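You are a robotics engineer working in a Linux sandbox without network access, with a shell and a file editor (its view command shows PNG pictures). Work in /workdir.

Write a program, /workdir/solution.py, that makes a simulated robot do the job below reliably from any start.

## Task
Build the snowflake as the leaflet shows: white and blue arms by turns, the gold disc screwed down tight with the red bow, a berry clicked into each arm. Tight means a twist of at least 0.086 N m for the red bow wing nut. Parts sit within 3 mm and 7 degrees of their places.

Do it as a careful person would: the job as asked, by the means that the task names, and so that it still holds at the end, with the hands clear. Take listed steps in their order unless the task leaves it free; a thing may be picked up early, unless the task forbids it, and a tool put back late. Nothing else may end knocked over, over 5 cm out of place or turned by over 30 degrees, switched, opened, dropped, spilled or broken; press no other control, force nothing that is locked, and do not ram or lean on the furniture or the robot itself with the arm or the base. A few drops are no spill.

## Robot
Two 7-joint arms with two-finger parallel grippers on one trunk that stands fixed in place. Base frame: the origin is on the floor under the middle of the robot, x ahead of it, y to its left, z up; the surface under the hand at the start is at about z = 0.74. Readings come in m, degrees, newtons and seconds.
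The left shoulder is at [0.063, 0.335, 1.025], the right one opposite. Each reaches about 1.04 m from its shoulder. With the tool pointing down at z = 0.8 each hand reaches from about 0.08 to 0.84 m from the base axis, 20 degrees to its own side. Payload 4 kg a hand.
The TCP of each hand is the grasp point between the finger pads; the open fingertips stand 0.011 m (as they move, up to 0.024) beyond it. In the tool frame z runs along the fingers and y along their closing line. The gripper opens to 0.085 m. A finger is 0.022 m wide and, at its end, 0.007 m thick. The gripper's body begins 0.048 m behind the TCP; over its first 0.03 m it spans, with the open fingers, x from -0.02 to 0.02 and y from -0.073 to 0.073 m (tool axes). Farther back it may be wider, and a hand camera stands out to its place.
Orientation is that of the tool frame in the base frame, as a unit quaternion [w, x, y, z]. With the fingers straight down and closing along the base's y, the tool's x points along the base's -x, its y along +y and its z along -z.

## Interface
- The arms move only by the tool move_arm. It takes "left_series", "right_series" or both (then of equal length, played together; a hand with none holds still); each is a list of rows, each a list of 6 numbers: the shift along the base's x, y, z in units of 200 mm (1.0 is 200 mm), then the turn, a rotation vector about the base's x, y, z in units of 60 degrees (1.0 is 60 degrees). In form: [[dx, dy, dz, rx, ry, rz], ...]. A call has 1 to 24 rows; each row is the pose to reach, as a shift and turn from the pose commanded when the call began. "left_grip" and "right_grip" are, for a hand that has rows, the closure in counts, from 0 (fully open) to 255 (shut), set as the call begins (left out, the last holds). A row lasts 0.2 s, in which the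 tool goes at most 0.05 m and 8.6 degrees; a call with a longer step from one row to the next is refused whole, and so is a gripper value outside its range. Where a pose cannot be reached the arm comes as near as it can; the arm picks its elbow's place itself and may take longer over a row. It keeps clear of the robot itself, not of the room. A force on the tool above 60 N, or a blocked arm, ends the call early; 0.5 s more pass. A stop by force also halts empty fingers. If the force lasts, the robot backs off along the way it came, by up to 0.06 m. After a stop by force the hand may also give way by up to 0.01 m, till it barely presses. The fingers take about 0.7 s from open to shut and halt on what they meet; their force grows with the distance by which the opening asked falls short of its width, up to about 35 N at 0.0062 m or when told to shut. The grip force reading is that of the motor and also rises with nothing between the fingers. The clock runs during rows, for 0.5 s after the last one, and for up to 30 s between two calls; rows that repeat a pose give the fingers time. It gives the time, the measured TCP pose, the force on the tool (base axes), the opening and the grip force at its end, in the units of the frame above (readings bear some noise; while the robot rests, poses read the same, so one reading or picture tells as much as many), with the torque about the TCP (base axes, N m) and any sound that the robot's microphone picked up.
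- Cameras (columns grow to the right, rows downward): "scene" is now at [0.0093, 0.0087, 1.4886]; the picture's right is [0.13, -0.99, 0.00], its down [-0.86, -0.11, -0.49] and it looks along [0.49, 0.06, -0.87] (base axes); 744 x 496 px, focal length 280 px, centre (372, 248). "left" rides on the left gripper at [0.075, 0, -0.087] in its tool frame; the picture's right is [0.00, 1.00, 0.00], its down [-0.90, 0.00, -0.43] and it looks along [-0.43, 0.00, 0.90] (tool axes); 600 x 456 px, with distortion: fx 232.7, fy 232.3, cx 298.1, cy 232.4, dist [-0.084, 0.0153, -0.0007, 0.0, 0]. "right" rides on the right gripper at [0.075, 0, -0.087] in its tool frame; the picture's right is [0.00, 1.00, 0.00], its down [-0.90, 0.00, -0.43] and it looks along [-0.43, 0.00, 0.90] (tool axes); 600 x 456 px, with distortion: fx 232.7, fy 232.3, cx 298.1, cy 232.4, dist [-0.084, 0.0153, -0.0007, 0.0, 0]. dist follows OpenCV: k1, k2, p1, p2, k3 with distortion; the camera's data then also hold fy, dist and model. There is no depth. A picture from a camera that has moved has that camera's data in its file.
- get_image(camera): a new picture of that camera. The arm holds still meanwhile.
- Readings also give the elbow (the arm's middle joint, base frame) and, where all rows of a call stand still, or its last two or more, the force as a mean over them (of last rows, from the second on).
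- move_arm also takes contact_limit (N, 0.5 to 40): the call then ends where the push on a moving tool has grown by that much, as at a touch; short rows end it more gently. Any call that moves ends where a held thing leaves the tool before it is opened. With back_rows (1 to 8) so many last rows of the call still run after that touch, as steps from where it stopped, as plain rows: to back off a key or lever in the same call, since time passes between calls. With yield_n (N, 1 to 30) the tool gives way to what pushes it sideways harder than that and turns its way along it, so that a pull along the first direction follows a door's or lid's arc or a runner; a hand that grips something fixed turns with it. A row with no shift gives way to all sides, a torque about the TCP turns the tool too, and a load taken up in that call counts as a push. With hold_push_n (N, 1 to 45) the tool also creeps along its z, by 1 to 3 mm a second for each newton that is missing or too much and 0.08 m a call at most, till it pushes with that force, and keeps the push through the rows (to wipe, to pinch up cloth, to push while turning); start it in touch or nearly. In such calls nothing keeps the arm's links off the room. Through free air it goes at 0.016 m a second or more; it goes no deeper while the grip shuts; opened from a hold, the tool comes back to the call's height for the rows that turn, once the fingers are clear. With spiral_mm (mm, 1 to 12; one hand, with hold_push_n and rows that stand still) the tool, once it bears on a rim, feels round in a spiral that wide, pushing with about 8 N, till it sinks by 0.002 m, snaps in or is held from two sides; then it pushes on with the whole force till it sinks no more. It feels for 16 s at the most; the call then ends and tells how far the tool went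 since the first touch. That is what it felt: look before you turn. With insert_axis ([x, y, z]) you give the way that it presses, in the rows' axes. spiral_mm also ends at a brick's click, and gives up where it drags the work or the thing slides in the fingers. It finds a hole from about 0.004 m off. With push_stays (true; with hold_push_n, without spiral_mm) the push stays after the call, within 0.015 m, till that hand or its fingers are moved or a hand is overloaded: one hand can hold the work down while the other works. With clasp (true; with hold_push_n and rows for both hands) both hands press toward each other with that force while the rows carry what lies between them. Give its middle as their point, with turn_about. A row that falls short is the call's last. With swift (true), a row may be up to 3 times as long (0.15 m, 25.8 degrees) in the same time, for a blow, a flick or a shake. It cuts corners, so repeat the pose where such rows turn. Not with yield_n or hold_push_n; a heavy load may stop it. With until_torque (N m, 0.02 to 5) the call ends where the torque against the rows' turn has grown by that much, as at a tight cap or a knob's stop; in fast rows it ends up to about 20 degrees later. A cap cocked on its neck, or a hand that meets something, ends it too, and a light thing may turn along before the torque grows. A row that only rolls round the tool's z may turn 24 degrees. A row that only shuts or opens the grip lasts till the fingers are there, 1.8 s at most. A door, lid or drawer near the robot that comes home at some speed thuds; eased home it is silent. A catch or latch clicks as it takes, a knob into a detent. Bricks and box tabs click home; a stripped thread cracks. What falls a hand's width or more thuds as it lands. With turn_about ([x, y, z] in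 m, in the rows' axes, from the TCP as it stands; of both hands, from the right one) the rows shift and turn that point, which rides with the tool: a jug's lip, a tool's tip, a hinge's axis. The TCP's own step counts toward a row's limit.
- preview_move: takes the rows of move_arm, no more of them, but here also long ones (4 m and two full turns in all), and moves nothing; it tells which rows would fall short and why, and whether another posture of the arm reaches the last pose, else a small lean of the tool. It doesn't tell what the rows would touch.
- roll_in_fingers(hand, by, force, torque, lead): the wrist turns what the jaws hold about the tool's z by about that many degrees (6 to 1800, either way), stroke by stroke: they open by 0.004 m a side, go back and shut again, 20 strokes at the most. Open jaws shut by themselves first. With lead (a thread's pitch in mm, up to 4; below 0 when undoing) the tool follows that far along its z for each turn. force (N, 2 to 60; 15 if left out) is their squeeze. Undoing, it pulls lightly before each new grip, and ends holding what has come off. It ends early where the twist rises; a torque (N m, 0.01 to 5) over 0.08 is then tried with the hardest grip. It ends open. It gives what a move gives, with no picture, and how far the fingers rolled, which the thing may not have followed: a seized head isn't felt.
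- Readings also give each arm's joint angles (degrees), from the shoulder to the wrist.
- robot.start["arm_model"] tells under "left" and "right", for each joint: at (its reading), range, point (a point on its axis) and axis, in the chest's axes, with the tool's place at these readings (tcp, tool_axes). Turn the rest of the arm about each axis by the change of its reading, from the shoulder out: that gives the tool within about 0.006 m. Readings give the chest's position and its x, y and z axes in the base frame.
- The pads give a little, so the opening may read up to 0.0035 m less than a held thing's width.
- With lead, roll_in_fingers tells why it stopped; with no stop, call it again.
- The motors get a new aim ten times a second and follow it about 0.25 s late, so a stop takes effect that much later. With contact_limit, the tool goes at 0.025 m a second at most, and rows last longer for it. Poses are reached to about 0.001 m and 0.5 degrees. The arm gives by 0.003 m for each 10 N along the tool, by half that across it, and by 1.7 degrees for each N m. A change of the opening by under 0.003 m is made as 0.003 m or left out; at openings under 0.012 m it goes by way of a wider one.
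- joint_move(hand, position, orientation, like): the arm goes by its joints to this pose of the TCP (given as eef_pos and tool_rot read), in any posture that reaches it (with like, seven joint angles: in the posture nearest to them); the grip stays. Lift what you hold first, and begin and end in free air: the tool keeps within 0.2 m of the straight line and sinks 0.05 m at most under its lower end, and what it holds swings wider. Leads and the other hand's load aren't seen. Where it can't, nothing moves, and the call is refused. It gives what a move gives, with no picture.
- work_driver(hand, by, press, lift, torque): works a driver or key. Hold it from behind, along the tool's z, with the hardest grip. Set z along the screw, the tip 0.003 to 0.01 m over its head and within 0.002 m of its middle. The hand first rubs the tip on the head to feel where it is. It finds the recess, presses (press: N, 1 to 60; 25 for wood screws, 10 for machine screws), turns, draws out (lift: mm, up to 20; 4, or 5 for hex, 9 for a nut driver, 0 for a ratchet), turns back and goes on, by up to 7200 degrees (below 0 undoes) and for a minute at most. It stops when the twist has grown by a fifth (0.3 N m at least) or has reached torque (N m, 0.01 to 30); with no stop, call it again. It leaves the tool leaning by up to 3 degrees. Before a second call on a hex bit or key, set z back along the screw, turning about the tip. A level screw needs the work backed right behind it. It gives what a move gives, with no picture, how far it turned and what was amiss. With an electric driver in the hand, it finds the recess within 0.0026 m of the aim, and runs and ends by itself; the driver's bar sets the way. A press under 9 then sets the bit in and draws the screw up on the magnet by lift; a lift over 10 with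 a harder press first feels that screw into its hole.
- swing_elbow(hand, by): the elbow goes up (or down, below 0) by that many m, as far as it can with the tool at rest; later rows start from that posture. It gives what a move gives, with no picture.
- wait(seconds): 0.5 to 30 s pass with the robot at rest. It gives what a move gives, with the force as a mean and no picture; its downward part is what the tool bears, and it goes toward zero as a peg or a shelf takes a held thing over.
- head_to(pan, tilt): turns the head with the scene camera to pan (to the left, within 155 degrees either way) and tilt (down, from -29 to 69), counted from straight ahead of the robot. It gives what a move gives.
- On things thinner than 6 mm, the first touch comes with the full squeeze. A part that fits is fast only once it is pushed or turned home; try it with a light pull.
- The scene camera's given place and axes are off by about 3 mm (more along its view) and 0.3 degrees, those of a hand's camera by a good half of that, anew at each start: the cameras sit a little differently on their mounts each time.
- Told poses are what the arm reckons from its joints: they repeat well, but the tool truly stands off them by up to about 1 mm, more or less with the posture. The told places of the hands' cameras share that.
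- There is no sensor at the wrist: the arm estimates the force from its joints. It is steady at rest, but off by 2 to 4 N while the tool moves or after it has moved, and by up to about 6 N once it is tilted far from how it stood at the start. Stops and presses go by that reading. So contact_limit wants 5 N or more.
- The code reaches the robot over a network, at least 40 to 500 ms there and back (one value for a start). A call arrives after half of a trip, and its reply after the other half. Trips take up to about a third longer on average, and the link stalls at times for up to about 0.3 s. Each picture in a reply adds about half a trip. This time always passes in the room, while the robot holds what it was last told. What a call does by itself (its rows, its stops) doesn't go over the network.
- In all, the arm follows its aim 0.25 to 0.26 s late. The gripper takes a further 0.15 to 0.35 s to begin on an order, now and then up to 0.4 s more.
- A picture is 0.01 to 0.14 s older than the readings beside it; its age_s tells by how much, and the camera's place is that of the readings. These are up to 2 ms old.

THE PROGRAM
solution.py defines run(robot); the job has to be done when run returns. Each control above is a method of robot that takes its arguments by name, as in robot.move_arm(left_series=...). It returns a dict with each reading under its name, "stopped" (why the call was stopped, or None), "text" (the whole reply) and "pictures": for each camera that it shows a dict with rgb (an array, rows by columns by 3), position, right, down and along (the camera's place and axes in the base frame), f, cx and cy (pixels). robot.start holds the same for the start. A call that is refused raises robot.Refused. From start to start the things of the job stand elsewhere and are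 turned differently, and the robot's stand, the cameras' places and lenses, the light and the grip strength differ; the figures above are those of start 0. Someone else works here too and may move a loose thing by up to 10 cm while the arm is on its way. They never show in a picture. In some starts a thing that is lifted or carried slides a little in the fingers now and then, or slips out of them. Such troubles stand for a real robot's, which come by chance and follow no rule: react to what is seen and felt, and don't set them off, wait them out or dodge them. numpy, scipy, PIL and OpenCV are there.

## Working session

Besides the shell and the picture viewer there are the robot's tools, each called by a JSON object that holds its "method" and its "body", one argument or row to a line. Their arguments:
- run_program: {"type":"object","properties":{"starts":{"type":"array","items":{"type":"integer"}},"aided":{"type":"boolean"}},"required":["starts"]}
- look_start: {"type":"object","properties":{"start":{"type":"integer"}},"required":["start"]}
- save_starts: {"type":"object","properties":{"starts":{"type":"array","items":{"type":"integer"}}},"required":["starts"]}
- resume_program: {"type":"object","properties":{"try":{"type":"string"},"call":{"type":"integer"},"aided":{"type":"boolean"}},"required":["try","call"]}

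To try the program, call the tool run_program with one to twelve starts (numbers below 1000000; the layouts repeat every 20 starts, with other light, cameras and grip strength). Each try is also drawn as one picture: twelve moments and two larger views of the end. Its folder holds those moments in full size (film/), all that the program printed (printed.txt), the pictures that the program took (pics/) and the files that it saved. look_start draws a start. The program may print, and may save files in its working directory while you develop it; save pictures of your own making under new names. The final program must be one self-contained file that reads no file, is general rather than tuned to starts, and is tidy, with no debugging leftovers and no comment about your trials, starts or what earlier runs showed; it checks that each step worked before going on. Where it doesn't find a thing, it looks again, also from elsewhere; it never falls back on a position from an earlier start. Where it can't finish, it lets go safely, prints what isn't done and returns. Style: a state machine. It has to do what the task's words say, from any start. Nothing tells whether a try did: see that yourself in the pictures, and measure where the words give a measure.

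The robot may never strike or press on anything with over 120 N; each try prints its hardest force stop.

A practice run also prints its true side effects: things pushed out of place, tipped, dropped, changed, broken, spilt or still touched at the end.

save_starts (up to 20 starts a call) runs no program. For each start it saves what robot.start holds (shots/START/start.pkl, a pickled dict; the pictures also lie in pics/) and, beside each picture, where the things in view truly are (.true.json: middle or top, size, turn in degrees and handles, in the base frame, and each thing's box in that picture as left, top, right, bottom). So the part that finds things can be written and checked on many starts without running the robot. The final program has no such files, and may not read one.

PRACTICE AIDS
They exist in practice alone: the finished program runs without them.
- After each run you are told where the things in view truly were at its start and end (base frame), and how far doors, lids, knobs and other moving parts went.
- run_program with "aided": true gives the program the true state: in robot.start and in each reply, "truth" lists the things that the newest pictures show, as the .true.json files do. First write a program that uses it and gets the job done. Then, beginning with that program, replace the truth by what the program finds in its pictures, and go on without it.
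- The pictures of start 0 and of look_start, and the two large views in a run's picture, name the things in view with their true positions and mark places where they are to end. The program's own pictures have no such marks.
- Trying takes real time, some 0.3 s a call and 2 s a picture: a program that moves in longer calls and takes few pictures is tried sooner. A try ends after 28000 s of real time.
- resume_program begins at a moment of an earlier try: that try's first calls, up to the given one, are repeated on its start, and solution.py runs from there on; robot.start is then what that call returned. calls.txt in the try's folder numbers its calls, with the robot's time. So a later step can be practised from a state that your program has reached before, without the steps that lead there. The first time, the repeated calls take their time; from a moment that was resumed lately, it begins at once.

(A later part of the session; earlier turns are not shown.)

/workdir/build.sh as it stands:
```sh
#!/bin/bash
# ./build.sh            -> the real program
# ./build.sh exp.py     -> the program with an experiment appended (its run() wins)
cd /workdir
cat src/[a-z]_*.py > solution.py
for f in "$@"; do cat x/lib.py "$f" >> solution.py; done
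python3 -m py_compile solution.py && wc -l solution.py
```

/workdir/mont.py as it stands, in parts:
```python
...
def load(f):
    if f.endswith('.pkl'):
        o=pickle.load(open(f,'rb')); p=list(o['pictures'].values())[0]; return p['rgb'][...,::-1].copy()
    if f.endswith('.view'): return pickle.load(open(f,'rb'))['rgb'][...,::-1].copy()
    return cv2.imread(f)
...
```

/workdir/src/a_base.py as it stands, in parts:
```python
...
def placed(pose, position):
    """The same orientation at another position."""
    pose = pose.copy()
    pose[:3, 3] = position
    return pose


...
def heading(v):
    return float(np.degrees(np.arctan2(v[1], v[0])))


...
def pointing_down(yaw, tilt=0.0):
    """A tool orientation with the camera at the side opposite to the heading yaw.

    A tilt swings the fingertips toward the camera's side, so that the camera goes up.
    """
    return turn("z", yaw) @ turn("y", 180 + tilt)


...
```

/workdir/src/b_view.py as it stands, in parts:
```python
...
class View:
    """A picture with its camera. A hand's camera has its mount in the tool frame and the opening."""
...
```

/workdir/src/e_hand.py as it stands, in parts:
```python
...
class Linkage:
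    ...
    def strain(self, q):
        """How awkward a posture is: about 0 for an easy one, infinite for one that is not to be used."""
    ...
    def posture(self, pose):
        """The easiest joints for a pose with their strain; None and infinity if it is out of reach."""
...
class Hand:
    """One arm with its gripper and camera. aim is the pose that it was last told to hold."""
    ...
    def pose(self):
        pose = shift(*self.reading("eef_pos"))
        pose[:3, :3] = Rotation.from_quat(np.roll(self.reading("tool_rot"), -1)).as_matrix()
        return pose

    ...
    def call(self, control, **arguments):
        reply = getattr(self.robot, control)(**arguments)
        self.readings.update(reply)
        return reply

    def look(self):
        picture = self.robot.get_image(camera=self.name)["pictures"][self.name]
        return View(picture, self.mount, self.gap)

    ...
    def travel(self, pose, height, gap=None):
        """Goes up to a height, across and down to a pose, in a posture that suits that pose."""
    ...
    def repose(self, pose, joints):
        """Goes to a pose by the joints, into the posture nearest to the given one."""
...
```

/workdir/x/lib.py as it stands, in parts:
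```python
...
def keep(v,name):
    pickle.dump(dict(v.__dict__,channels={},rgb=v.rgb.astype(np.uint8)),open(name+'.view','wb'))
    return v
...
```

```bash
cd /workdir && cat src/e_hand.py x/lib.py x/e16.py dev.py mont.py
```

```text
# ---------------------------------------------------------------- the robot

class Setback(Exception):
    """A step did not work out; the state that meets it looks again and retries."""


class Linkage:
    """An arm's kinematics, to choose postures that keep clear of limits and singularities."""

    def __init__(self, model, chest):
        self.rest = np.radians(model["at"])
        self.limits = np.radians(model["range"])
        self.axes = unit(model["axis"])
        self.points = np.array(model["point"]) + chest
        self.tcp = np.array(model["tcp"]) + chest
        self.tool_axes = Rotation.from_matrix(np.array(model["tool_axes"]).T).as_matrix()
        self.shoulder = self.points[1]

    def forward(self, q):
        """The tool's pose, and each joint's axis and a point on it."""
        rotation, offset = np.eye(3), np.zeros(3)
        axes, points = np.empty((7, 3)), np.empty((7, 3))
        for i, joint in enumerate(Rotation.from_rotvec(self.axes * (q - self.rest)[:, None]).as_matrix()):
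            axes[i], points[i] = rotation @ self.axes[i], rotation @ self.points[i] + offset
            rotation = rotation @ joint
            offset = points[i] - rotation @ self.points[i]
        tool = shift(*(rotation @ self.tcp + offset))
        tool[:3, :3] = rotation @ self.tool_axes
        return tool, axes, points

    def solve(self, pose, q, rounds=14, hold_swivel=False):
        """The joints near q that reach a pose, limits aside; None if there are none."""
        for _ in range(rounds):
            tool, axes, points = self.forward(q)
            error = np.r_[(pose - tool)[:3, 3], 0.3 * np.radians(turn_between(tool, pose))]
            if np.linalg.norm(error) < 0.5 * MM:
                return q
            jacobian = np.vstack([np.cross(axes, tool[:3, 3] - points).T, 0.3 * axes.T])
            jacobian[:, 2] *= not hold_swivel
            step = jacobian.T @ np.linalg.solve(jacobian @ jacobian.T + 2e-5 * np.eye(6), error)
            q = q + step * min(1.0, 0.7 / abs(step).max())
        return None

    def strain(self, q):
        """How awkward a posture is: about 0 for an easy one, infinite for one that is not to be used."""
        room = np.degrees(np.minimum(q - self.limits[:, 0], self.limits[:, 1] - q)).min()
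        elbow, wrist = np.degrees(q[3]), abs(np.degrees(q[5]))
        if room < 5 or elbow < 20 or q[1] < -0.3 or abs(q[2]) > 1.3:
            return np.inf
        return (max(0, 20 - room) / 10 + max(0, 45 - elbow) / 15 + max(0, 25 - wrist) / 8
                + q[2] ** 2 + max(0, abs(q[4]) - 1.6) ** 2)

    def posture(self, pose):
        """The easiest joints for a pose with their strain; None and infinity if it is out of reach."""
        reach = apply(pose, [0, 0, -0.30]) - self.shoulder
        best = None, np.inf
        if not 0.25 < np.linalg.norm(reach) < 0.735:
            return best
        bend = np.arccos(np.clip((reach @ reach - 0.277) / 0.265, -1, 0.97))
        lift = np.arctan2(np.hypot(*reach[:2]), reach[2]) - 0.42 * bend
        for swivel in (0.0, 0.6, -0.6):
            q = np.array([np.arctan2(reach[1], reach[0]) * self.axes[0, 2], lift, swivel, bend, 0, 0, 0])
            q[0] -= 0.8 * swivel * np.sign(self.forward(q)[1][[0, 2], 2].prod())
            for seed in self.wrists(q, pose):
                found = self.solve(pose, seed, hold_swivel=True)
                if found is not None:
                    found = wrap(found, 2 * np.pi)
                    best = min(best, (found, self.strain(found)), key=lambda option: option[1])
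            if best[1] < 0.4:
                break
        return best

    def wrists(self, q, pose):
        """The two settings of the wrist that turn the tool as in pose, the rest staying at q."""
        tool, axes, _ = self.forward(q)
        frame = Rotation.from_matrix(np.array([np.cross(axes[5], axes[4]), axes[5], axes[4]]).T)
        change = frame.inv() * Rotation.from_matrix(pose[:3, :3] @ tool[:3, :3].T) * frame
        a, b, c = change.as_euler("ZYZ")
        c *= np.sign(axes[6] @ axes[4])
        return [np.r_[q[:4], a, b, c], np.r_[q[:4], a + np.pi, -b, c + np.pi]]


def blend(a, b, share, extra_yaw=0.0):
    """A pose on the way from a to b: it swings about the vertical, by extra_yaw more, and tilts."""
    x, y, z, w = Rotation.from_matrix(b[:3, :3] @ a[:3, :3].T).as_quat(canonical=True)
    yaw = np.degrees(2 * np.arctan2(z, w))
    tilt = turn_between(a, turn("z", -yaw) @ b)
    pose = turn("z", (yaw + extra_yaw) * share) @ spin(tilt * share) @ a
    return placed(pose, a[:3, 3] + (b - a)[:3, 3] * share)


def line(a, b, step=0.04, extra_yaw=0.0):
    """The poses of the rows that lead from a to b."""
    swing = 8 * np.linalg.norm(turn_between(a, blend(a, b, 1 / 8, extra_yaw)))
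    count = max(1, int(np.ceil(np.linalg.norm((b - a)[:3, 3]) / step)), int(np.ceil(swing / 7.8)))
    return [blend(a, b, (i + 1) / count, extra_yaw) for i in range(count)]


class Hand:
    """One arm with its gripper and camera. aim is the pose that it was last told to hold."""

    def __init__(self, robot, name, readings):
        self.robot, self.name, self.readings = robot, name, readings
        self.side = 1 if name == "left" else -1
        self.linkage = Linkage(readings["arm_model"][name], np.array(readings["chest position"]))
        self.aim = self.pose
        camera = View(readings["pictures"][name])
        self.mount = inverse(self.pose) @ camera.pose

    def reading(self, key):
        return np.array(self.readings[f"{self.name}_{key}"], float)

    @property
    def pose(self):
        pose = shift(*self.reading("eef_pos"))
        pose[:3, :3] = Rotation.from_quat(np.roll(self.reading("tool_rot"), -1)).as_matrix()
        return pose

    @property
    def gap(self):
        return float(self.reading("finger_gap"))

    @property
    def joints(self):
        return np.radians(self.reading("joint angles"))

    def call(self, control, **arguments):
        reply = getattr(self.robot, control)(**arguments)
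        self.readings.update(reply)
        return reply

    def look(self):
        picture = self.robot.get_image(camera=self.name)["pictures"][self.name]
        return View(picture, self.mount, self.gap)

    def follow(self, poses, gap=None, **options):
        """Runs through the poses, one to a row. Returns why it was stopped, or None."""
        if gap is not None:
            options[f"{self.name}_grip"] = int(np.clip(round(256 - gap / 0.0851 * 255), 0, 255))
        while poses:
            count = 1
            while count < min(24, len(poses)) and np.linalg.norm(turn_between(self.aim, poses[count])) < 165:
                count += 1
            batch, poses = poses[:count], poses[count:]
            options[f"{self.name}_series"] = [
                [*(pose - self.aim)[:3, 3] / 0.2, *turn_between(self.aim, pose) / 60] for pose in batch]
            stopped = self.call("move_arm", **options)["stopped"]
            self.aim = self.pose if stopped or "hold_push_n" in options else batch[-1]
            if stopped:
                return stopped
        return None

    def move(self, pose, gap=None, step=0.04, rest=0, **options):
        return self.follow(line(self.aim, pose, step) + [pose] * rest, gap, **options)

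    def rise(self, height, **options):
        return self.move(shift(z=height) @ self.aim, **options)

    def grip(self, gap):
        self.follow([self.aim], gap)
        return self.gap

    def settle(self, pose, within=0.25 * MM, tries=4):
        """Moves to a pose and takes out what the joints' friction leaves of the way."""
        self.move(pose, step=0.02)
        for _ in range(tries):
            miss = (pose - self.pose)[:3, 3]
            if np.hypot(*miss[:2]) < within and abs(miss[2]) < 0.5 * MM:
                break
            self.move(shift(*miss * 0.7) @ self.aim)

    def path_strain(self, poses):
        """How awkward the arm gets if it follows these poses from its present posture."""
        q, worst = self.joints, 0.0
        before = self.linkage.strain(q)
        for i, pose in enumerate(poses):
            q, previous = self.linkage.solve(pose, q), q
            if q is None or abs(q - previous).max() > 0.6:
                return np.inf
            strain = self.linkage.strain(q)
            if i > 2 or np.isfinite(before):
                worst = max(worst, strain)
        return strain + 0.2 * worst

    def travel(self, pose, height, gap=None):
        """Goes up to a height, across and down to a pose, in a posture that suits that pose."""
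        start = placed(self.aim, [*self.aim[:2, 3], max(self.aim[2, 3], height)])
        over = placed(pose, [*pose[:2, 3], max(pose[2, 3], height)])
        climb = line(self.aim, start) if start[2, 3] - self.aim[2, 3] > 2 * MM else []
        sink = line(over, pose, 0.03) if over[2, 3] - pose[2, 3] > 0.1 * MM else []
        paths = [climb + line(start, over, extra_yaw=extra) + sink for extra in (0, 360, -360)]
        strains = [self.path_strain(path) + 0.01 * len(path) for path in paths]
        joints, least = self.linkage.posture(pose)
        path = paths[int(np.argmin(strains))]
        if min(strains) > least + 1.5:
            self.follow(climb)
            path = sink or [pose] if self.repose(over, joints) else path[len(climb):]
        stopped = self.follow(path + [pose], gap)
        if stopped or np.linalg.norm((self.pose - pose)[:3, 3]) > 4 * MM:
            self.aim = self.pose
            raise Setback(f"the {self.name} hand did not get to its place ({stopped})")

    def repose(self, pose, joints):
        """Goes to a pose by the joints, into the posture nearest to the given one."""
        x, y, z, w = Rotation.from_matrix(pose[:3, :3]).as_quat()
        try:
            reply = self.call("joint_move", hand=self.name, position=pose[:3, 3].tolist(),
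                              orientation=[w, x, y, z], like=np.degrees(joints).tolist())
        except self.robot.Refused:
            return False
        self.aim = self.pose if reply["stopped"] else pose
        return True



import pickle
np.set_printoptions(precision=4, suppress=True, linewidth=170)
def desc(P): return '%s ypr%s'%((P[:3,3]*1000).round(2),Rotation.from_matrix(P[:3,:3]).as_euler('ZYX',degrees=True).round(2))
def hands_for(robot,start):
    readings=dict(pickle.load(open(f'/workdir/shots/{start}/start.pkl','rb')))
    hands={n:Hand(robot,n,readings) for n in ('left','right')}
    readings.update({k:v for k,v in robot.start.items() if k!='pictures'})
    if 'clock' not in robot.start: readings.update(robot.wait(seconds=0.5))
    for h in hands.values(): h.aim=h.pose
    return hands['left'],hands['right']
def rep(h,tag=''):
    r=h.readings; n=h.name
    print(tag,'t',r['clock'],(h.pose[:3,3]*1000).round(1),'F',r[n+'_force'],'T',r[n+'_wrist_torque'],'gap',r[n+'_finger_gap'],'gf',r[n+'_grip_force'],'stop',r['stopped'],[v for k,v in r.items() if 'sound' in k])
    for k in [k for k in r if 'sound' in k]: del r[k]
def keep(v,name):
    pickle.dump(dict(v.__dict__,channels={},rgb=v.rgb.astype(np.uint8)),open(name+'.view','wb'))
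    return v
NOMASK=np.zeros((456,600),np.uint8)
def run(robot):
    readings=dict(robot.start)
    hands=[Hand(robot,n,readings) for n in ('left','right')]
    def park(h):
        P=placed(pointing_down(180),[.36,.42*h.side,1.0]); h.travel(P,1.0,gap=0.085)
        q,c=h.linkage.posture(P)
        if h.linkage.strain(h.joints)>c+0.5: print('repose',np.degrees(h.joints).round(),h.repose(P,q))
        print(h.name,readings['clock'],np.degrees(h.joints).round())
    for h in sorted(hands,key=lambda h:-h.pose[1,3]*h.side): park(h)
    hands[0].call('head_to',pan=0,tilt=52)
    o=robot.get_image(camera='scene'); keep(View(o['pictures']['scene']),'scene')
    hub=[t for t in o['truth'] if t['name']=='snowflake hub'][0]['centre']
    for h in hands:
        for i,(dx,dy) in enumerate([(0.0,.33),(-.09,.12)]):
            h.travel(placed(pointing_down(180,10),[hub[0]+dx,hub[1]+dy*h.side,1.02]),1.0); keep(h.look(),f'{h.name}_s{i}')
        for i,yaw in enumerate((180,90,270)):
            h.travel(placed(pointing_down(yaw),[hub[0],hub[1],.83]),.83,gap=0.085); keep(h.look(),f'{h.name}_c{i}')
        print(np.degrees(h.joints).round())
        park(h)
import glob, pickle, json, time
exec(''.join(open(f).read() for f in sorted(glob.glob('/workdir/src/[a-y]_*.py'))))
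from mont import mont
np.set_printoptions(precision=4, suppress=True, linewidth=170)
NOM=np.eye(4); NOM[:3,:3]=Rotation.from_matrix(np.array([[0,1,0],[-0.9026,0,-0.4305],[-0.4305,0,0.9026]]).T).as_matrix(); NOM[:3,3]=[0.075,0,-0.087]
def pview(p,gap=0.085,hand=True): return View(p,NOM if hand else None,gap)
def pk(f,gap=0.085):
    o=pickle.load(open(f,'rb')); return pview(list(o['pictures'].values())[0],gap)
def png(f,gap=0.085):
    p=json.load(open(f[:-4]+'.json')); p['rgb']=cv2.imread(f)[...,::-1]; return pview(p,gap,'scene' not in f)
def desc(P): return '%s rv%s'%((P[:3,3]*1000).round(2),Rotation.from_matrix(P[:3,:3]).as_euler('ZYX',degrees=True).round(2))
def overlay(v,items,scale=4,size=None,mask=False,centre=None):
    pts=[]
    for shape,pose in items:
        for e in shape.edges(apply(inverse(pose),v.eye)): pts.append(v.project(apply(pose,e.points)))
    allp=np.vstack(pts) if pts else np.array([centre]); c=(allp.min(0)+allp.max(0))/2 if centre is None else np.array(centre)
    size=size or int((allp.max(0)-allp.min(0)).max()+20)
    x0,y0=np.round(c-size/2).astype(int)
    M=np.array([[scale,0,-x0*scale],[0,scale,-y0*scale]],float)
    rgb=v.rgb.copy()
    if mask: rgb[v.fingers>0,0]+=70
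    im=cv2.warpAffine(rgb.clip(0,255).astype(np.uint8)[...,::-1],M,(int(size*scale),int(size*scale)),flags=cv2.INTER_CUBIC)
    for p in (allp if pts else []): cv2.circle(im,tuple(np.round((p-[x0,y0])*scale*16).astype(int)),12,(0,255,0),-1,cv2.LINE_AA,4)
    return im
def vw(f):
    v=View.__new__(View); v.__dict__=pickle.load(open(f,'rb')); v.rgb=v.rgb.astype(np.float32); return v
NOMASK=np.zeros((456,600),np.uint8)
import cv2, numpy as np, sys, pickle
def load(f):
    if f.endswith('.pkl'):
        o=pickle.load(open(f,'rb')); p=list(o['pictures'].values())[0]; return p['rgb'][...,::-1].copy()
    if f.endswith('.view'): return pickle.load(open(f,'rb'))['rgb'][...,::-1].copy()
    return cv2.imread(f)
def mont(ims,cols,out):
    h=max(i.shape[0] for i in ims); w=max(i.shape[1] for i in ims)
    rows=(len(ims)+cols-1)//cols
    a=np.zeros((rows*h,cols*w,3),np.uint8)
    for k,i in enumerate(ims): a[k//cols*h:k//cols*h+i.shape[0],k%cols*w:k%cols*w+i.shape[1]]=i
    cv2.imwrite(out,a)
if __name__=='__main__':
    out,cols,crop,scale,rot=sys.argv[1:6]
    ims=[]
    for f in sys.argv[6:]:
        im=load(f)
        if crop!='-':
            x0,y0,x1,y1=map(int,crop.split(',')); im=im[y0:y1,x0:x1]
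        im=cv2.resize(im,None,fx=float(scale),fy=float(scale),interpolation=cv2.INTER_CUBIC)
        if rot=='r': im=np.ascontiguousarray(im[::-1,::-1])
        cv2.putText(im,f.split('/')[-1].rsplit('.',1)[0],(3,14),0,0.5,(0,255,255),1)
        ims.append(im)
    mont(ims,int(cols),out)
```

```bash
cd /workdir && cat x/e9.py x/e11.py x/e13.py x/e15.py; ls runs/019_start3 runs/019_start3/pics shots/3 shots/3/pics; cat runs/019_start3/printed.txt; python3 -c "
import json
t=json.load(open([f for f in __import__('glob').glob('shots/3/pics/*scene*.true.json')][0]))
print(type(t)); 
for x in (t if isinstance(t,list) else t['things']): print(x)
"
```

```text
def run(robot):
    L,h=hands_for(robot,0)
    h.aim=placed(pointing_down(0),[0.4472,0,0.7925])
    h.move(shift(0.0012,0,0)@h.aim)
    h.move(shift(z=-0.0195)@h.aim,step=0.004,rest=1); rep(h,'in')
    h.grip(0.06); h.rise(0.04)
    v=keep(h.look(),'a')
    hub=fit([v],HUB,flat(.378,0,.766),(3,3,2,1,1,3)); print('hub',desc(hub.pose),hub.match)
    arm=fit([v],ARMS['white'],hub.pose@shift(ARM_SEAT,0,0.001),(3,3,3,5,5,5)); print('arm',desc(inverse(hub.pose)@arm.pose),arm.match)
    h.travel(placed(pointing_down(0),[.479,-.19,.82]),0.84,gap=0.05)
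    v=keep(h.look(),'d0')
    d=fit([v],DISC,flat(.479,-.19,.749),(3,3,.3,.3,.3,.01)); print('disc',desc(d.pose),d.match,d.matches)
    h.settle(placed(h.aim,d.pose[:3,3]+[0,0,0.029])); 
    v=keep(h.look(),'d1')
    d=fit([v],DISC,d.pose,(3,3,.3,.3,.3,.01)); print('disc',desc(d.pose),d.match,d.matches)
    h.grip(0.026); rep(h,'grip')
    v=keep(h.look(),'d2')
    d=fit([v],DISC,d.pose,(3,3,.3,.3,.3,.01)); print('disc',desc(d.pose),d.match,d.matches)
    g=inverse(v.tool)@d.pose; print('g',desc(g))
    h.travel(placed(pointing_down(0),[.378+0.055,0,.8205]),0.83)
    for i in range(4):
        v=keep(h.look(),f'h{i}')
        d=fit([v],DISC,v.tool@g,(2,2,.5,2,2,.01)); g=inverse(v.tool)@d.pose
        hid=v.fingers|v.cover([apply(d.pose,p) for p in DISC.pieces]+[apply(arm.pose,p) for p in ARMS['white'].pieces])
        hub=fit([v],HUB.rim(),hub.pose,(3,3,2,1,1,3),hidden=[hid],prior=flat(.378,0,.766))
        hub2=fit([v],HUB,hub.pose,(3,3,2,1,1,3),hidden=[hid],prior=flat(.378,0,.766))
        print(i,'g',desc(g),d.matches,'hub',desc(hub.pose),hub.match,hub.seen,desc(hub2.pose),'rel',desc(inverse(hub.pose)@d.pose))
        delta=(hub.pose@shift(z=0.0255))[:3,3]-d.pose[:3,3]
        if np.hypot(*delta[:2])<0.3*MM: break
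        h.move(shift(*delta)@h.aim)
    print(h.move(shift(z=-0.027)@h.aim,step=0.004,contact_limit=7)); rep(h,'down')
    keep(h.look(),'h8')
    h.grip(0.05); h.rise(0.035); v=keep(h.look(),'h9')
    d=fit([v],DISC,hub.pose@shift(z=0.001),(2,2,2,2,2,.01)); print('disc',desc(d.pose),d.matches)
    h.travel(placed(pointing_down(-17),[.5,-.2635,.815]),0.84,gap=0.06)
    v=keep(h.look(),'b0')
    b=fit([v],BOW,flat(.5,-.2635,.749,73),(3,3,.3,1,1,5)); print('bow',desc(b.pose),b.match)
    h.settle(placed(pointing_down(heading(b.pose[:3,0])-90),b.pose[:3,3]+[0,0,0.0265]))
    h.grip(0.039); rep(h,'grip')
    v=keep(h.look(),'b1')
    b=fit([v],BOW,b.pose,(3,3,.3,1,1,5),hidden=[NOMASK]); print('bow',desc(b.pose),b.match)
    g=inverse(v.tool)@b.pose; print('g',desc(g))
    h.travel(placed(pointing_down(0),[.378,0,.8195]),0.83)
    hub=flat(.377,0,.766); d=Fit(hub@shift(z=0.001),0,0,[])
    def measure(tag):
        nonlocal g,d
        v=keep(h.look(),tag)
        b=fit([v],BOW,v.tool@g,(2,2,1,3,3,3),hidden=[NOMASK]); g=inverse(v.tool)@b.pose
        hid=v.fingers|v.cover([apply(b.pose,p) for p in BOW.pieces])
        d=fit([v],DISC,d.pose,(2,2,.2,.2,.2,.01),hidden=[hid],prior=hub@shift(z=0.001))
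        print(tag,'g',desc(g),round(b.match,2),'disc',desc(d.pose),np.round(d.matches,2),'rel',desc(inverse(d.pose)@b.pose))
        return b
    for i in range(4):
        b=measure(f'k{i}')
        delta=np.r_[hub[:2,3],0.7915]-b.pose[:3,3]
        if np.hypot(*delta[:2])<0.4*MM: break
        h.move(shift(*delta)@h.aim)
    h.move(shift(z=-0.012)@h.aim,step=0.003,contact_limit=6); rep(h,'down'); measure('m0')
    for i in range(4):
        r=h.call('roll_in_fingers',hand='right',by=360,force=20,torque=0.12,lead=1.0); print([l for l in r['text'].split('\n') if not l.startswith(('left','right','chest','head','clock'))]); print({k:v for k,v in r.items() if k not in robot.start and not k.startswith(('left','right','chest','head','text','pictures'))})
        rep(h,'rolled'); print(desc(h.pose))
        v=keep(h.look(),f'r{i}')
        b=best_fit([v],BOW,[flat(.377,0,z,a) for z in (.782,.786) for a in range(0,180,20)],(1,1,3,2,2,20),hidden=[NOMASK]); print('bow',desc(b.pose),b.match)
def run(robot):
    L,h=hands_for(robot,0)
    def bow(tag):
        v=keep(h.look(),tag)
        b=best_fit([v],BOW,[flat(.377,0,z,a) for z in (.782,) for a in range(0,180,15)],(1,1,3,1,1,20),hidden=[NOMASK]); 
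        print('bow',desc(b.pose),round(b.match,2)); return b
    def tz(): return h.readings['right_wrist_torque'][2]
    def roll(by,step=20,**kw):
        n=int(np.ceil(abs(by)/step)); a=h.aim
        return h.follow([placed(turn('z',by*(i+1)/n)@a,a[:3,3]) for i in range(n)],**kw)
    h.settle(placed(pointing_down(180),[.3770,.0003,.808]))
    for k in range(4):
        h.grip(0.039); t0=tz()
        s=roll(-150 if k==3 else -180,until_torque=0.2); print(k,'stroke',t0,tz(),s,desc(h.pose),np.degrees(h.joints[6]).round(),h.readings['clock'])
        if k==3 or s: break
        h.grip(0.052); roll(180,24); bow(f's{k}')
    h.grip(0.052); roll(150,24); roll(30,24); b=bow('s3')
    print(h.robot.get_image(camera='right').get('truth'))
    for i in range(60):
        h.grip(0.039) if i==0 else None
        s=roll(-6,rest=0) if False else roll(-6)
        a=tz(); r=h.call('wait',seconds=0.5)
        print(i,round(heading(-h.pose[:3,0]),1),a,tz(),h.readings['right_finger_gap'],h.readings['right_grip_force'],s,[l for l in r['text'].split('\n') if 'sound' in l or 'hear' in l],[v for k,v in h.readings.items() if 'sound' in k])
        if abs(tz())>1.2 or i>=27: break
    h.grip(0.055); h.rise(0.03); bow('z')
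def run(robot):
    L,h=hands_for(robot,0)
    def bow(tag):
        v=keep(h.look(),tag)
        b=best_fit([v],BOW,[flat(.377,0,z,a) for z in (.780,) for a in range(0,180,15)],(1,1,3,1,1,20),hidden=[NOMASK]); 
        print('bow',desc(b.pose),round(b.match,2)); return b
    def tz(): return h.readings['right_wrist_torque'][2]
    def roll(by,step=20,**kw):
        n=int(np.ceil(abs(by)/step)); a=h.aim
        return h.follow([placed(turn('z',by*(i+1)/n)@a,a[:3,3]) for i in range(n)],**kw)
    for k,(off,gap) in enumerate([(90,0.0),(0,0.0),(0,0.0)]):
        h.grip(0.055); b=bow(f's{k}')
        yaw=heading(b.pose[:3,0])-off; yaw=wrap(yaw-220,180)+220
        cur=heading(-h.pose[:3,0])%360
        roll(yaw-cur,24); h.settle(placed(pointing_down(yaw),[.3770,.0005,.8075])); h.grip(gap)
        out=[]
        for i in range(10 if k==0 else 16):
            s=roll(-4); r=h.readings
            snd=[l for l in r['text'].split('\n') if not l.startswith(('left','right','chest','head','clock'))]
            out.append((round(heading(-h.pose[:3,0]),1),tz(),r['right_finger_gap'],*snd))
        print(k,h.readings['clock'],out)
    h.grip(0.055); h.rise(0.03); bow('z')
def snd(h): return [l for l in h.readings['text'].split('\n') if not l.startswith(('left','right','chest','head','clock'))]
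def lying(x,y,z,az,dip=0): return flat(x,y,z,az+180)@turn('y',90-dip)
def stem(P): s=-P[:3,2]; return 'ball %s az %.1f dip %.1f'%((P[:3,3]*1000).round(1),heading(s),-np.degrees(np.arcsin(s[2])))
def run(robot):
    L,h=hands_for(robot,0)
    h.grip(0.06); h.rise(0.04)
    def find(tag,x,y):
        v=keep(h.look(),tag)
        n,lab,st,cen=cv2.connectedComponentsWithStats((v.channel(RED)>60).astype(np.uint8))
        x,y=min([v.on_level(c,.757)[:2] for c,a in zip(cen[1:],st[1:,4]) if a>80],key=lambda p:np.hypot(p[0]-x,p[1]-y))
        b=best_fit([v],BERRY,[lying(x,y,.757,a,d) for a in range(0,360,20) for d in (0,17)],(5,5,.3,6,6,15)); print(tag,stem(b.pose),np.round(b.matches,2)); return b.pose
    h.travel(placed(pointing_down(60),[.41,-.09,.82]),0.84,gap=0.032)
    B=find('f0',.405,-.09); az=heading(-B[:3,2])
    T=pointing_down(az+180); h.travel(placed(T,B[:3,3]+[0,0,.045]),0.82); B=find('f1',*B[:2,3])
    h.settle(placed(h.aim,B[:3,3]-h.aim[:3,:3]@[0.003,0,.02])); h.grip(0.012); rep(h,'grip')
    T=pointing_down(90+180,-19); h.travel(placed(T,np.array([.46,-.12,.7572])-T[:3,:3]@[0.003,0,.02]),0.80); rep(h,'put'); h.grip(0.03); h.move(shift(z=0.03)@placed(pointing_down(270),h.aim[:3,3]))
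    B=find('f2',.46,-.12); h.call('wait',seconds=3); B=find('f3',*B[:2,3])
    az=heading(-B[:3,2]); G=np.array([-0.0058,0,0.0202])
    def grasp(B): T=pointing_down(az+180,55); return placed(T,B[:3,3]-T[:3,:3]@G)
    h.travel(shift(z=0.02)@grasp(B),0.82); rep(h,'tilted')
    v=keep(h.look(),'t0'); b=fit([v],BERRY,B,(3,3,.3,3,3,5)); B=b.pose; print(stem(B),b.matches); az=heading(-B[:3,2])
    h.settle(shift(z=0.004)@grasp(B)); s=h.move(shift(z=-0.004)@h.aim,contact_limit=6,step=0.002); rep(h,'low')
    v=keep(h.look(),'t1'); b=fit([v],BERRY,B,(3,3,.3,3,3,5)); B=b.pose; print(stem(B),b.matches)
    h.grip(0.012); rep(h,'grip')
    v=keep(h.look(),'t2'); b=fit([v],BERRY,B,(3,3,.3,3,3,5),hidden=[NOMASK]); print(stem(b.pose),b.matches); g=inverse(v.tool)@b.pose; print('g',g[:3,3]*1000,-g[:3,2])
    h.rise(0.04); rep(h,'up')
    arm=flat(.448,0,.767); hole=apply(arm,[ARM_HOLE,0,0])
    def pose_for(g,tip,az):
        T=pointing_down(az,-18); T=turn_onto(T[:3,:3]@g[:3,2],UP)@T
        return placed(T,tip-T[:3,:3]@apply(g,[0,0,-STEM_TIP]))
    h.travel(pose_for(g,hole+[0,0,0.008],60),0.83); rep(h,'over')
    def measure(tag):
        nonlocal arm
        v=keep(h.look(),tag)
        b=fit([v],BERRY,v.tool@g,(.7,.7,.7,3,3,3),hidden=[NOMASK])
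        hid=v.fingers|v.cover([apply(b.pose,p) for p in BERRY.pieces]+[apply(flat(.377,0,.767),p) for p in DISC.pieces]+[apply(flat(.377,0,.781),np.vstack([ring(.022,0),ring(.022,.014)]))])
        a=fit([v],ARMS['white'],arm,(3,3,.5,1,1,3),hidden=[hid],prior=flat(.448,0,.767)); arm=a.pose
        tip=apply(b.pose,[0,0,-STEM_TIP]); hole=apply(arm,[ARM_HOLE,0,0]); gg=inverse(v.tool)@b.pose
        print(tag,'g',(gg[:3,3]*1000).round(1),(-gg[:3,2]).round(3),np.round(b.matches,2),'arm',desc(arm),np.round(a.matches,2),'tip-hole',((tip-hole)*1000).round(2))
        return tip-hole
    for i in range(4):
        d=measure(f'a{i}')-np.array([0,0,2.5])*MM
        if np.hypot(*d[:2])<0.4*MM and abs(d[2])<1*MM: break
        h.move(shift(*-d)@h.aim)
    f0=h.call('wait',seconds=0.5)['right_mean force']; print(f0)
    for k in range(14):
        s=h.move(shift(z=-0.0015)@h.aim,rest=2); r=h.readings
        print(k,(h.pose[:3,3]*1000).round(1),r['right_mean force'],r['right_finger_gap'],snd(h))
        if r['right_mean force'][2]-f0[2]>17: break
    measure('y')
    h.grip(0.028); measure('z'); h.move(h.aim@shift(z=-0.03))
    h.travel(placed(pointing_down(0),apply(arm,[ARM_HOLE,0,0.040])),0.82,gap=0.0)
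    v=keep(h.look(),'p0')
    for k in range(8):
        s=h.move(shift(z=-0.002)@h.aim,rest=2); r=h.readings
        print('push',k,(h.pose[:3,3]*1000).round(1),r['right_mean force'],r['right_finger_gap'],snd(h))
        if r['right_mean force'][2]>18: break
    h.rise(0.03,gap=0.03); keep(h.look(),'p1')
runs/019_start3:
calls.txt
film
film.png
left_c0.view
left_c1.view
left_c2.view
left_s0.view
left_s1.view
pics
printed.txt
right_c0.view
right_c1.view
right_c2.view
right_s0.view
right_s1.view
scene.view
solution.py

runs/019_start3/pics:
000_left.json
000_left.png
000_right.json
000_right.png
000_scene.json
000_scene.png
008_scene.json
008_scene.png
010_left.json
010_left.png
012_left.json
012_left.png
015_left.json
015_left.png
017_left.json
017_left.png
021_left.json
021_left.png
027_right.json
027_right.png
029_right.json
029_right.png
031_right.json
031_right.png
034_right.json
034_right.png
038_right.json
038_right.png

shots/3:
pics
start.pkl

shots/3/pics:
000_left.json
000_left.png
000_left.true.json
000_right.json
000_right.png
000_right.true.json
000_scene.json
000_scene.png
000_scene.true.json
left 6.3 [-24.   4.  -7. 111.   0.  64.  17.]
right 12.5 [-22.   4.  -5. 111.   0.  65.  17.]
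[  42.   40.  -13.   94.   11.   48. -150.]
repose [-78.  15. -72. 110.  15.  66.  -0.] True
left 38.6 [-21.   4.  -4. 111.   1.  65.  16.]
[ 40.  32.  -2. 108.   2.  40.  46.]
right 63.7 [  7.   4.  26. 112.  -2.  65.  20.]
<class 'dict'>
{'name': 'white snowflake arm', 'centre': [0.41, 0.297, 0.758], 'size': [0.049, 0.093, 0.018], 'yaw': -10.0, 'tilt': 0, 'foot_top_z': [0.749, 0.767], 'box': [239, 246, 275, 264]}
{'name': 'blue snowflake arm', 'centre': [0.359, 0.185, 0.758], 'size': [0.049, 0.093, 0.018], 'yaw': -90.0, 'tilt': 0, 'foot_top_z': [0.749, 0.767], 'box': [287, 253, 306, 287]}
{'name': 'white snowflake arm', 'centre': [0.359, 0.115, 0.758], 'size': [0.049, 0.093, 0.018], 'yaw': -90.0, 'tilt': 0, 'foot_top_z': [0.749, 0.767], 'box': [313, 252, 333, 286]}
{'name': 'blue snowflake arm', 'centre': [0.311, -0.183, 0.758], 'size': [0.049, 0.093, 0.018], 'yaw': 155.0, 'tilt': 0, 'foot_top_z': [0.749, 0.767], 'box': [419, 270, 456, 293]}
{'name': 'white snowflake arm', 'centre': [0.36, -0.285, 0.758], 'size': [0.049, 0.093, 0.018], 'yaw': -90.0, 'tilt': 0, 'foot_top_z': [0.749, 0.767], 'box': [463, 246, 483, 280]}
{'name': 'blue snowflake arm', 'centre': [0.333, -0.372, 0.758], 'size': [0.049, 0.093, 0.018], 'yaw': -123.0, 'tilt': 0, 'foot_top_z': [0.749, 0.767], 'box': [498, 256, 520, 287]}
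{'name': 'gold cover disc', 'centre': [0.46, -0.249, 0.756], 'size': [0.071, 0.071, 0.014], 'yaw': -173.0, 'tilt': 0, 'foot_top_z': [0.749, 0.763], 'box': [440, 222, 465, 244]}
{'name': 'red berry peg', 'centre': [0.288, 0.244, 0.757], 'size': [0.016, 0.016, 0.027], 'yaw': -150.0, 'tilt': 90, 'foot_top_z': [0.749, 0.765], 'box': [267, 292, 274, 302]}
{'name': 'red berry peg', 'centre': [0.478, 0.245, 0.765], 'size': [0.016, 0.016, 0.027], 'yaw': -90.0, 'tilt': 0, 'foot_top_z': [0.751, 0.778]}
{'name': 'red berry peg', 'centre': [0.559, 0.248, 0.746], 'size': [0.016, 0.016, 0.027], 'yaw': -33.0, 'tilt': 73, 'foot_top_z': [0.733, 0.76], 'box': [277, 210, 286, 215]}
{'name': 'red berry peg', 'centre': [0.513, 0.199, 0.757], 'size': [0.016, 0.016, 0.027], 'yaw': 38.0, 'tilt': 90, 'foot_top_z': [0.749, 0.765], 'box': [293, 219, 300, 226]}
{'name': 'red berry peg', 'centre': [0.478, 0.155, 0.765], 'size': [0.016, 0.016, 0.027], 'yaw': -90.0, 'tilt': 0, 'foot_top_z': [0.751, 0.778]}
{'name': 'red berry peg', 'centre': [0.527, 0.162, 0.757], 'size': [0.016, 0.016, 0.027], 'yaw': -37.0, 'tilt': 90, 'foot_top_z': [0.749, 0.765], 'box': [305, 214, 313, 222]}
{'name': 'red bow wing nut', 'centre': [0.442, -0.423, 0.752], 'size': [0.042, 0.015, 0.014], 'yaw': -150.0, 'tilt': 19, 'foot_top_z': [0.74, 0.764], 'box': [508, 228, 522, 243]}
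{'name': 'snowflake hub', 'centre': [0.378, -0.05, 0.769], 'size': [0.097, 0.084, 0.04], 'yaw': -90.0, 'tilt': 0, 'foot_top_z': [0.749, 0.789], 'box': [367, 245, 403, 276]}
{'name': 'snowflake work board', 'centre': [0.388, -0.05, 0.751], 'size': [0.72, 0.3, 0.023], 'yaw': -90.0, 'tilt': 0, 'foot_top_z': [0.74, 0.763], 'box': [243, 209, 531, 319]}
```

```bash
cd /workdir && python3 mont.py v/m.png 3 - 0.85 n runs/019_start3/scene.view runs/019_start3/left_s0.view runs/019_start3/left_s1.view runs/019_start3/right_s0.view runs/019_start3/right_s1.view runs/019_start3/left_c0.view runs/019_start3/left_c1.view runs/019_start3/right_c0.view runs/019_start3/right_c2.view
```

```text
(no output)
```

View /workdir/v/m.png

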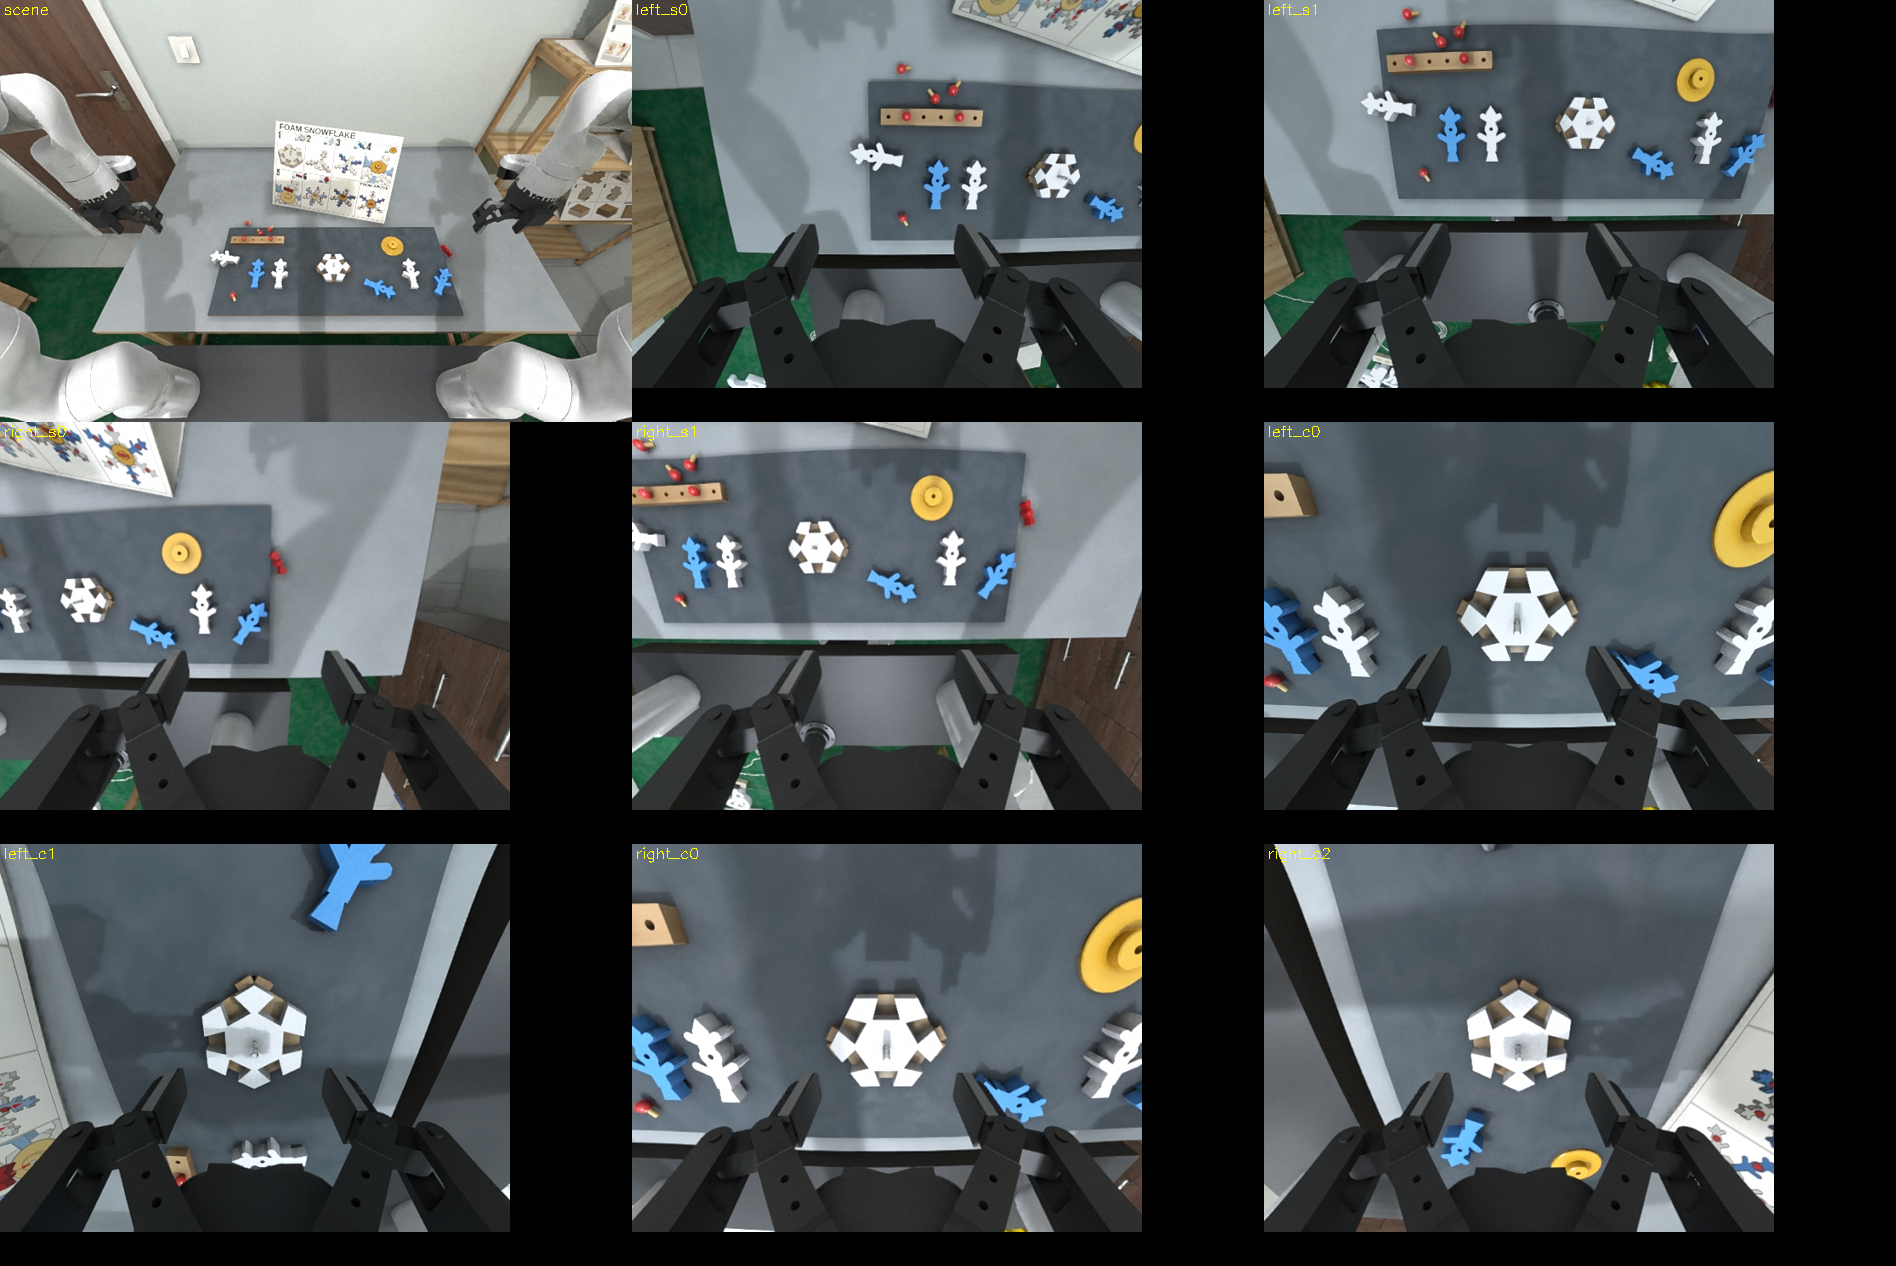

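```bash
cd /workdir && python3 mont.py v/m.png 3 100,80,644,420 1.15 n runs/019_start{0,1,2,4,5,6,7,8,9}/scene.view
```

```text
(no output)
```

View /workdir/v/m.png

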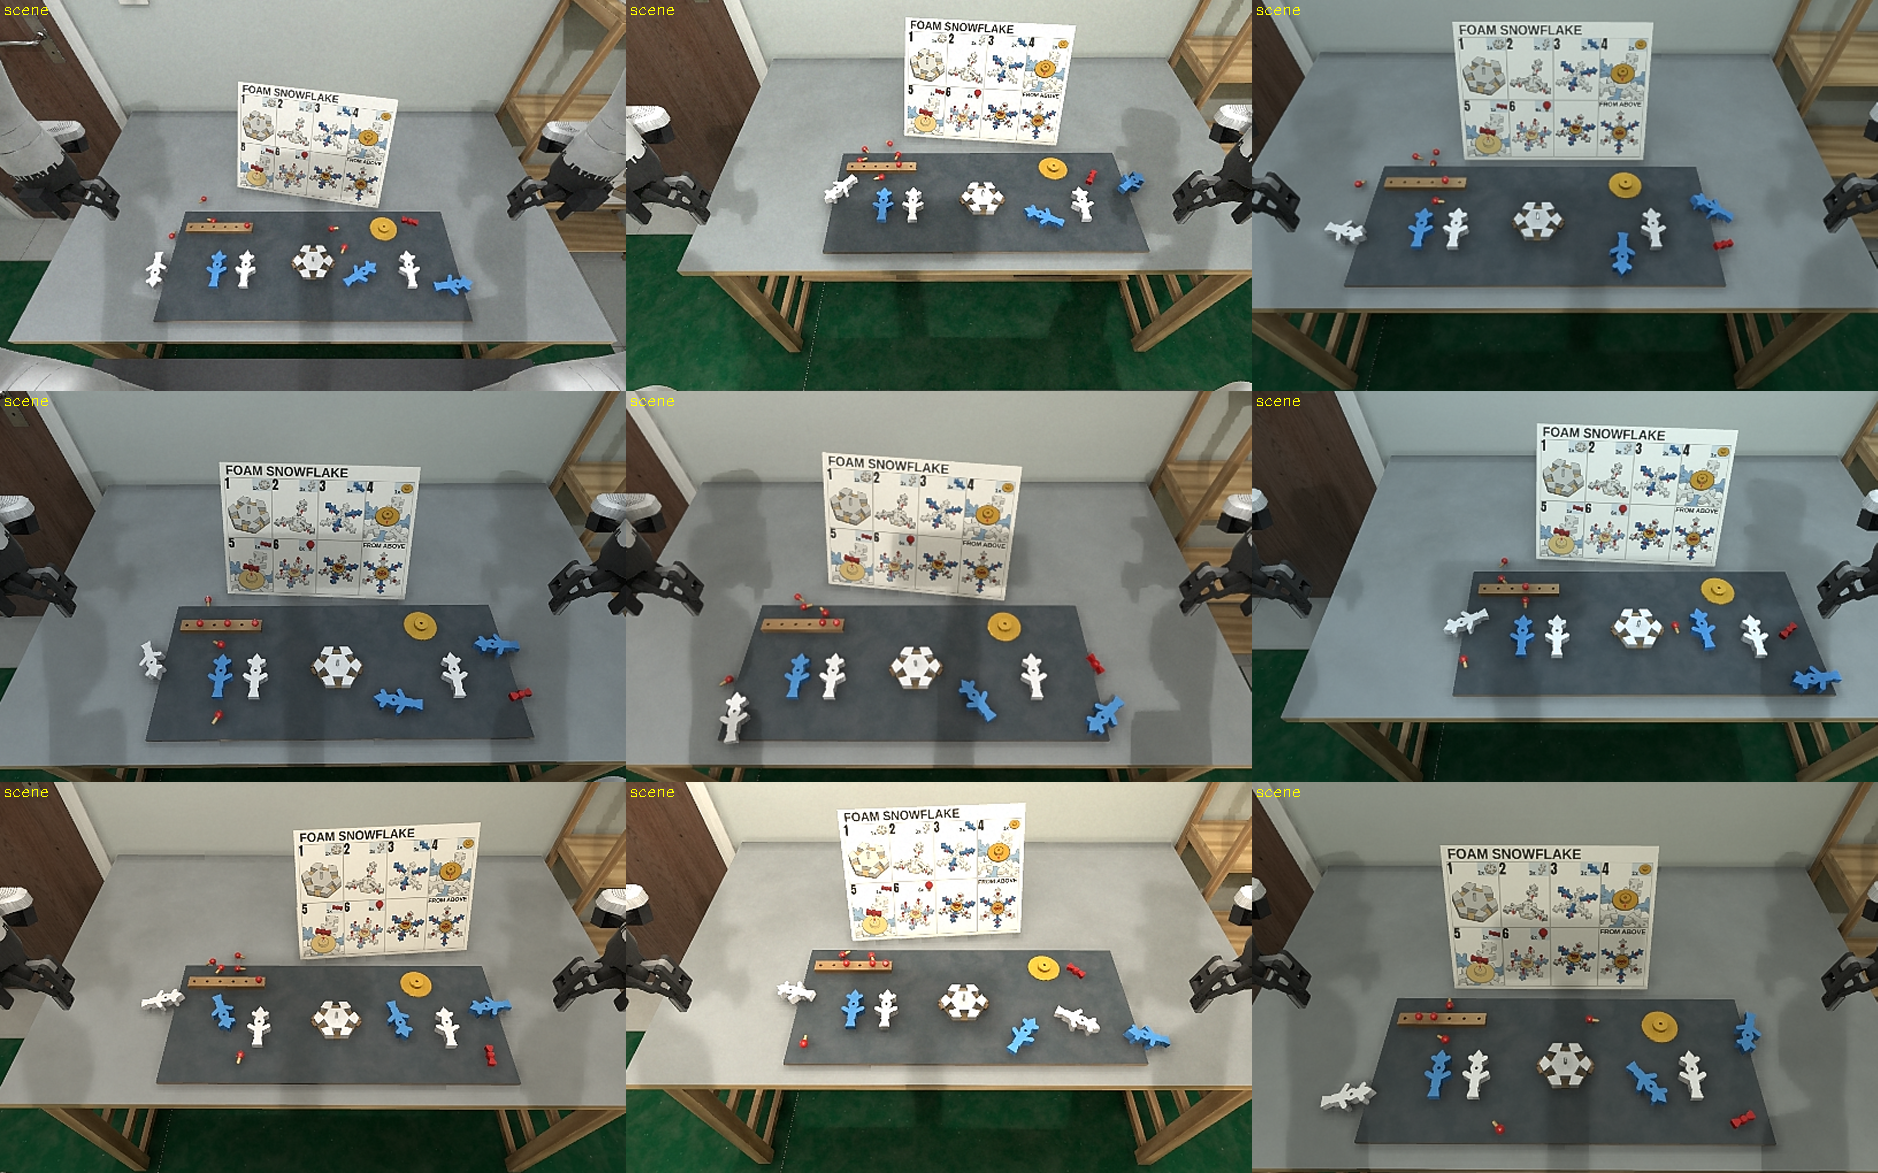

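```bash
cd /workdir && cat > x/e17.py <<'EOF'
HUBS=[(.378,0),(.578,-.1),(.528,.05),(.378,-.05),(.378,-.05),(.378,.05),(.478,-.15),(.478,-.05),(.528,-.05),(.378,0),(.428,-.05),(.528,-.15),(.428,-.1),(.428,0),(.378,-.05),(.478,-.1),(.378,-.1),(.428,0),(.478,-.05),(.428,-.05)]
def run(robot):
    readings=dict(robot.start)
    key=lambda s: np.r_[s['left_joint angles'],s['right_joint angles'],s['head pan, tilt']]
    n=min(range(20),key=lambda i:np.abs(key(pickle.load(open(f'/workdir/shots/{i}/start.pkl','rb')))-key(readings)).sum())
    hub=HUBS[n]
    hands=[Hand(robot,n,readings) for n in ('left','right')]
    def park(h):
        P=placed(pointing_down(180),[.36,.45*h.side,1.0]); h.travel(P,1.0,gap=0.085)
        q,c=h.linkage.posture(P)
        if h.linkage.strain(h.joints)>c+0.5: h.repose(P,q)
    for h in sorted(hands,key=lambda h:-h.pose[1,3]*h.side): park(h)
    hands[0].call('head_to',pan=0,tilt=52)
    o=robot.get_image(camera='scene'); keep(View(o['pictures']['scene']),'scene')
    for h in hands:
        for i,(dx,dy) in enumerate([(0.0,.33),(-.09,.12)]):
            h.travel(placed(pointing_down(180,10),[hub[0]+dx,hub[1]+dy*h.side,1.02]),1.0); keep(h.look(),f'{h.name}_s{i}')
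        nat=180+heading(np.array(hub)-h.linkage.shoulder[:2])
        for i,yaw in enumerate((nat-80,nat,nat+80)):
            h.travel(placed(pointing_down(yaw),[hub[0],hub[1],.83]),.83,gap=0.085); keep(h.look(),f'{h.name}_c{i}')
        park(h)
    print(n,readings['clock'])
EOF
./build.sh x/e17.py
```

```text
749 solution.py
```

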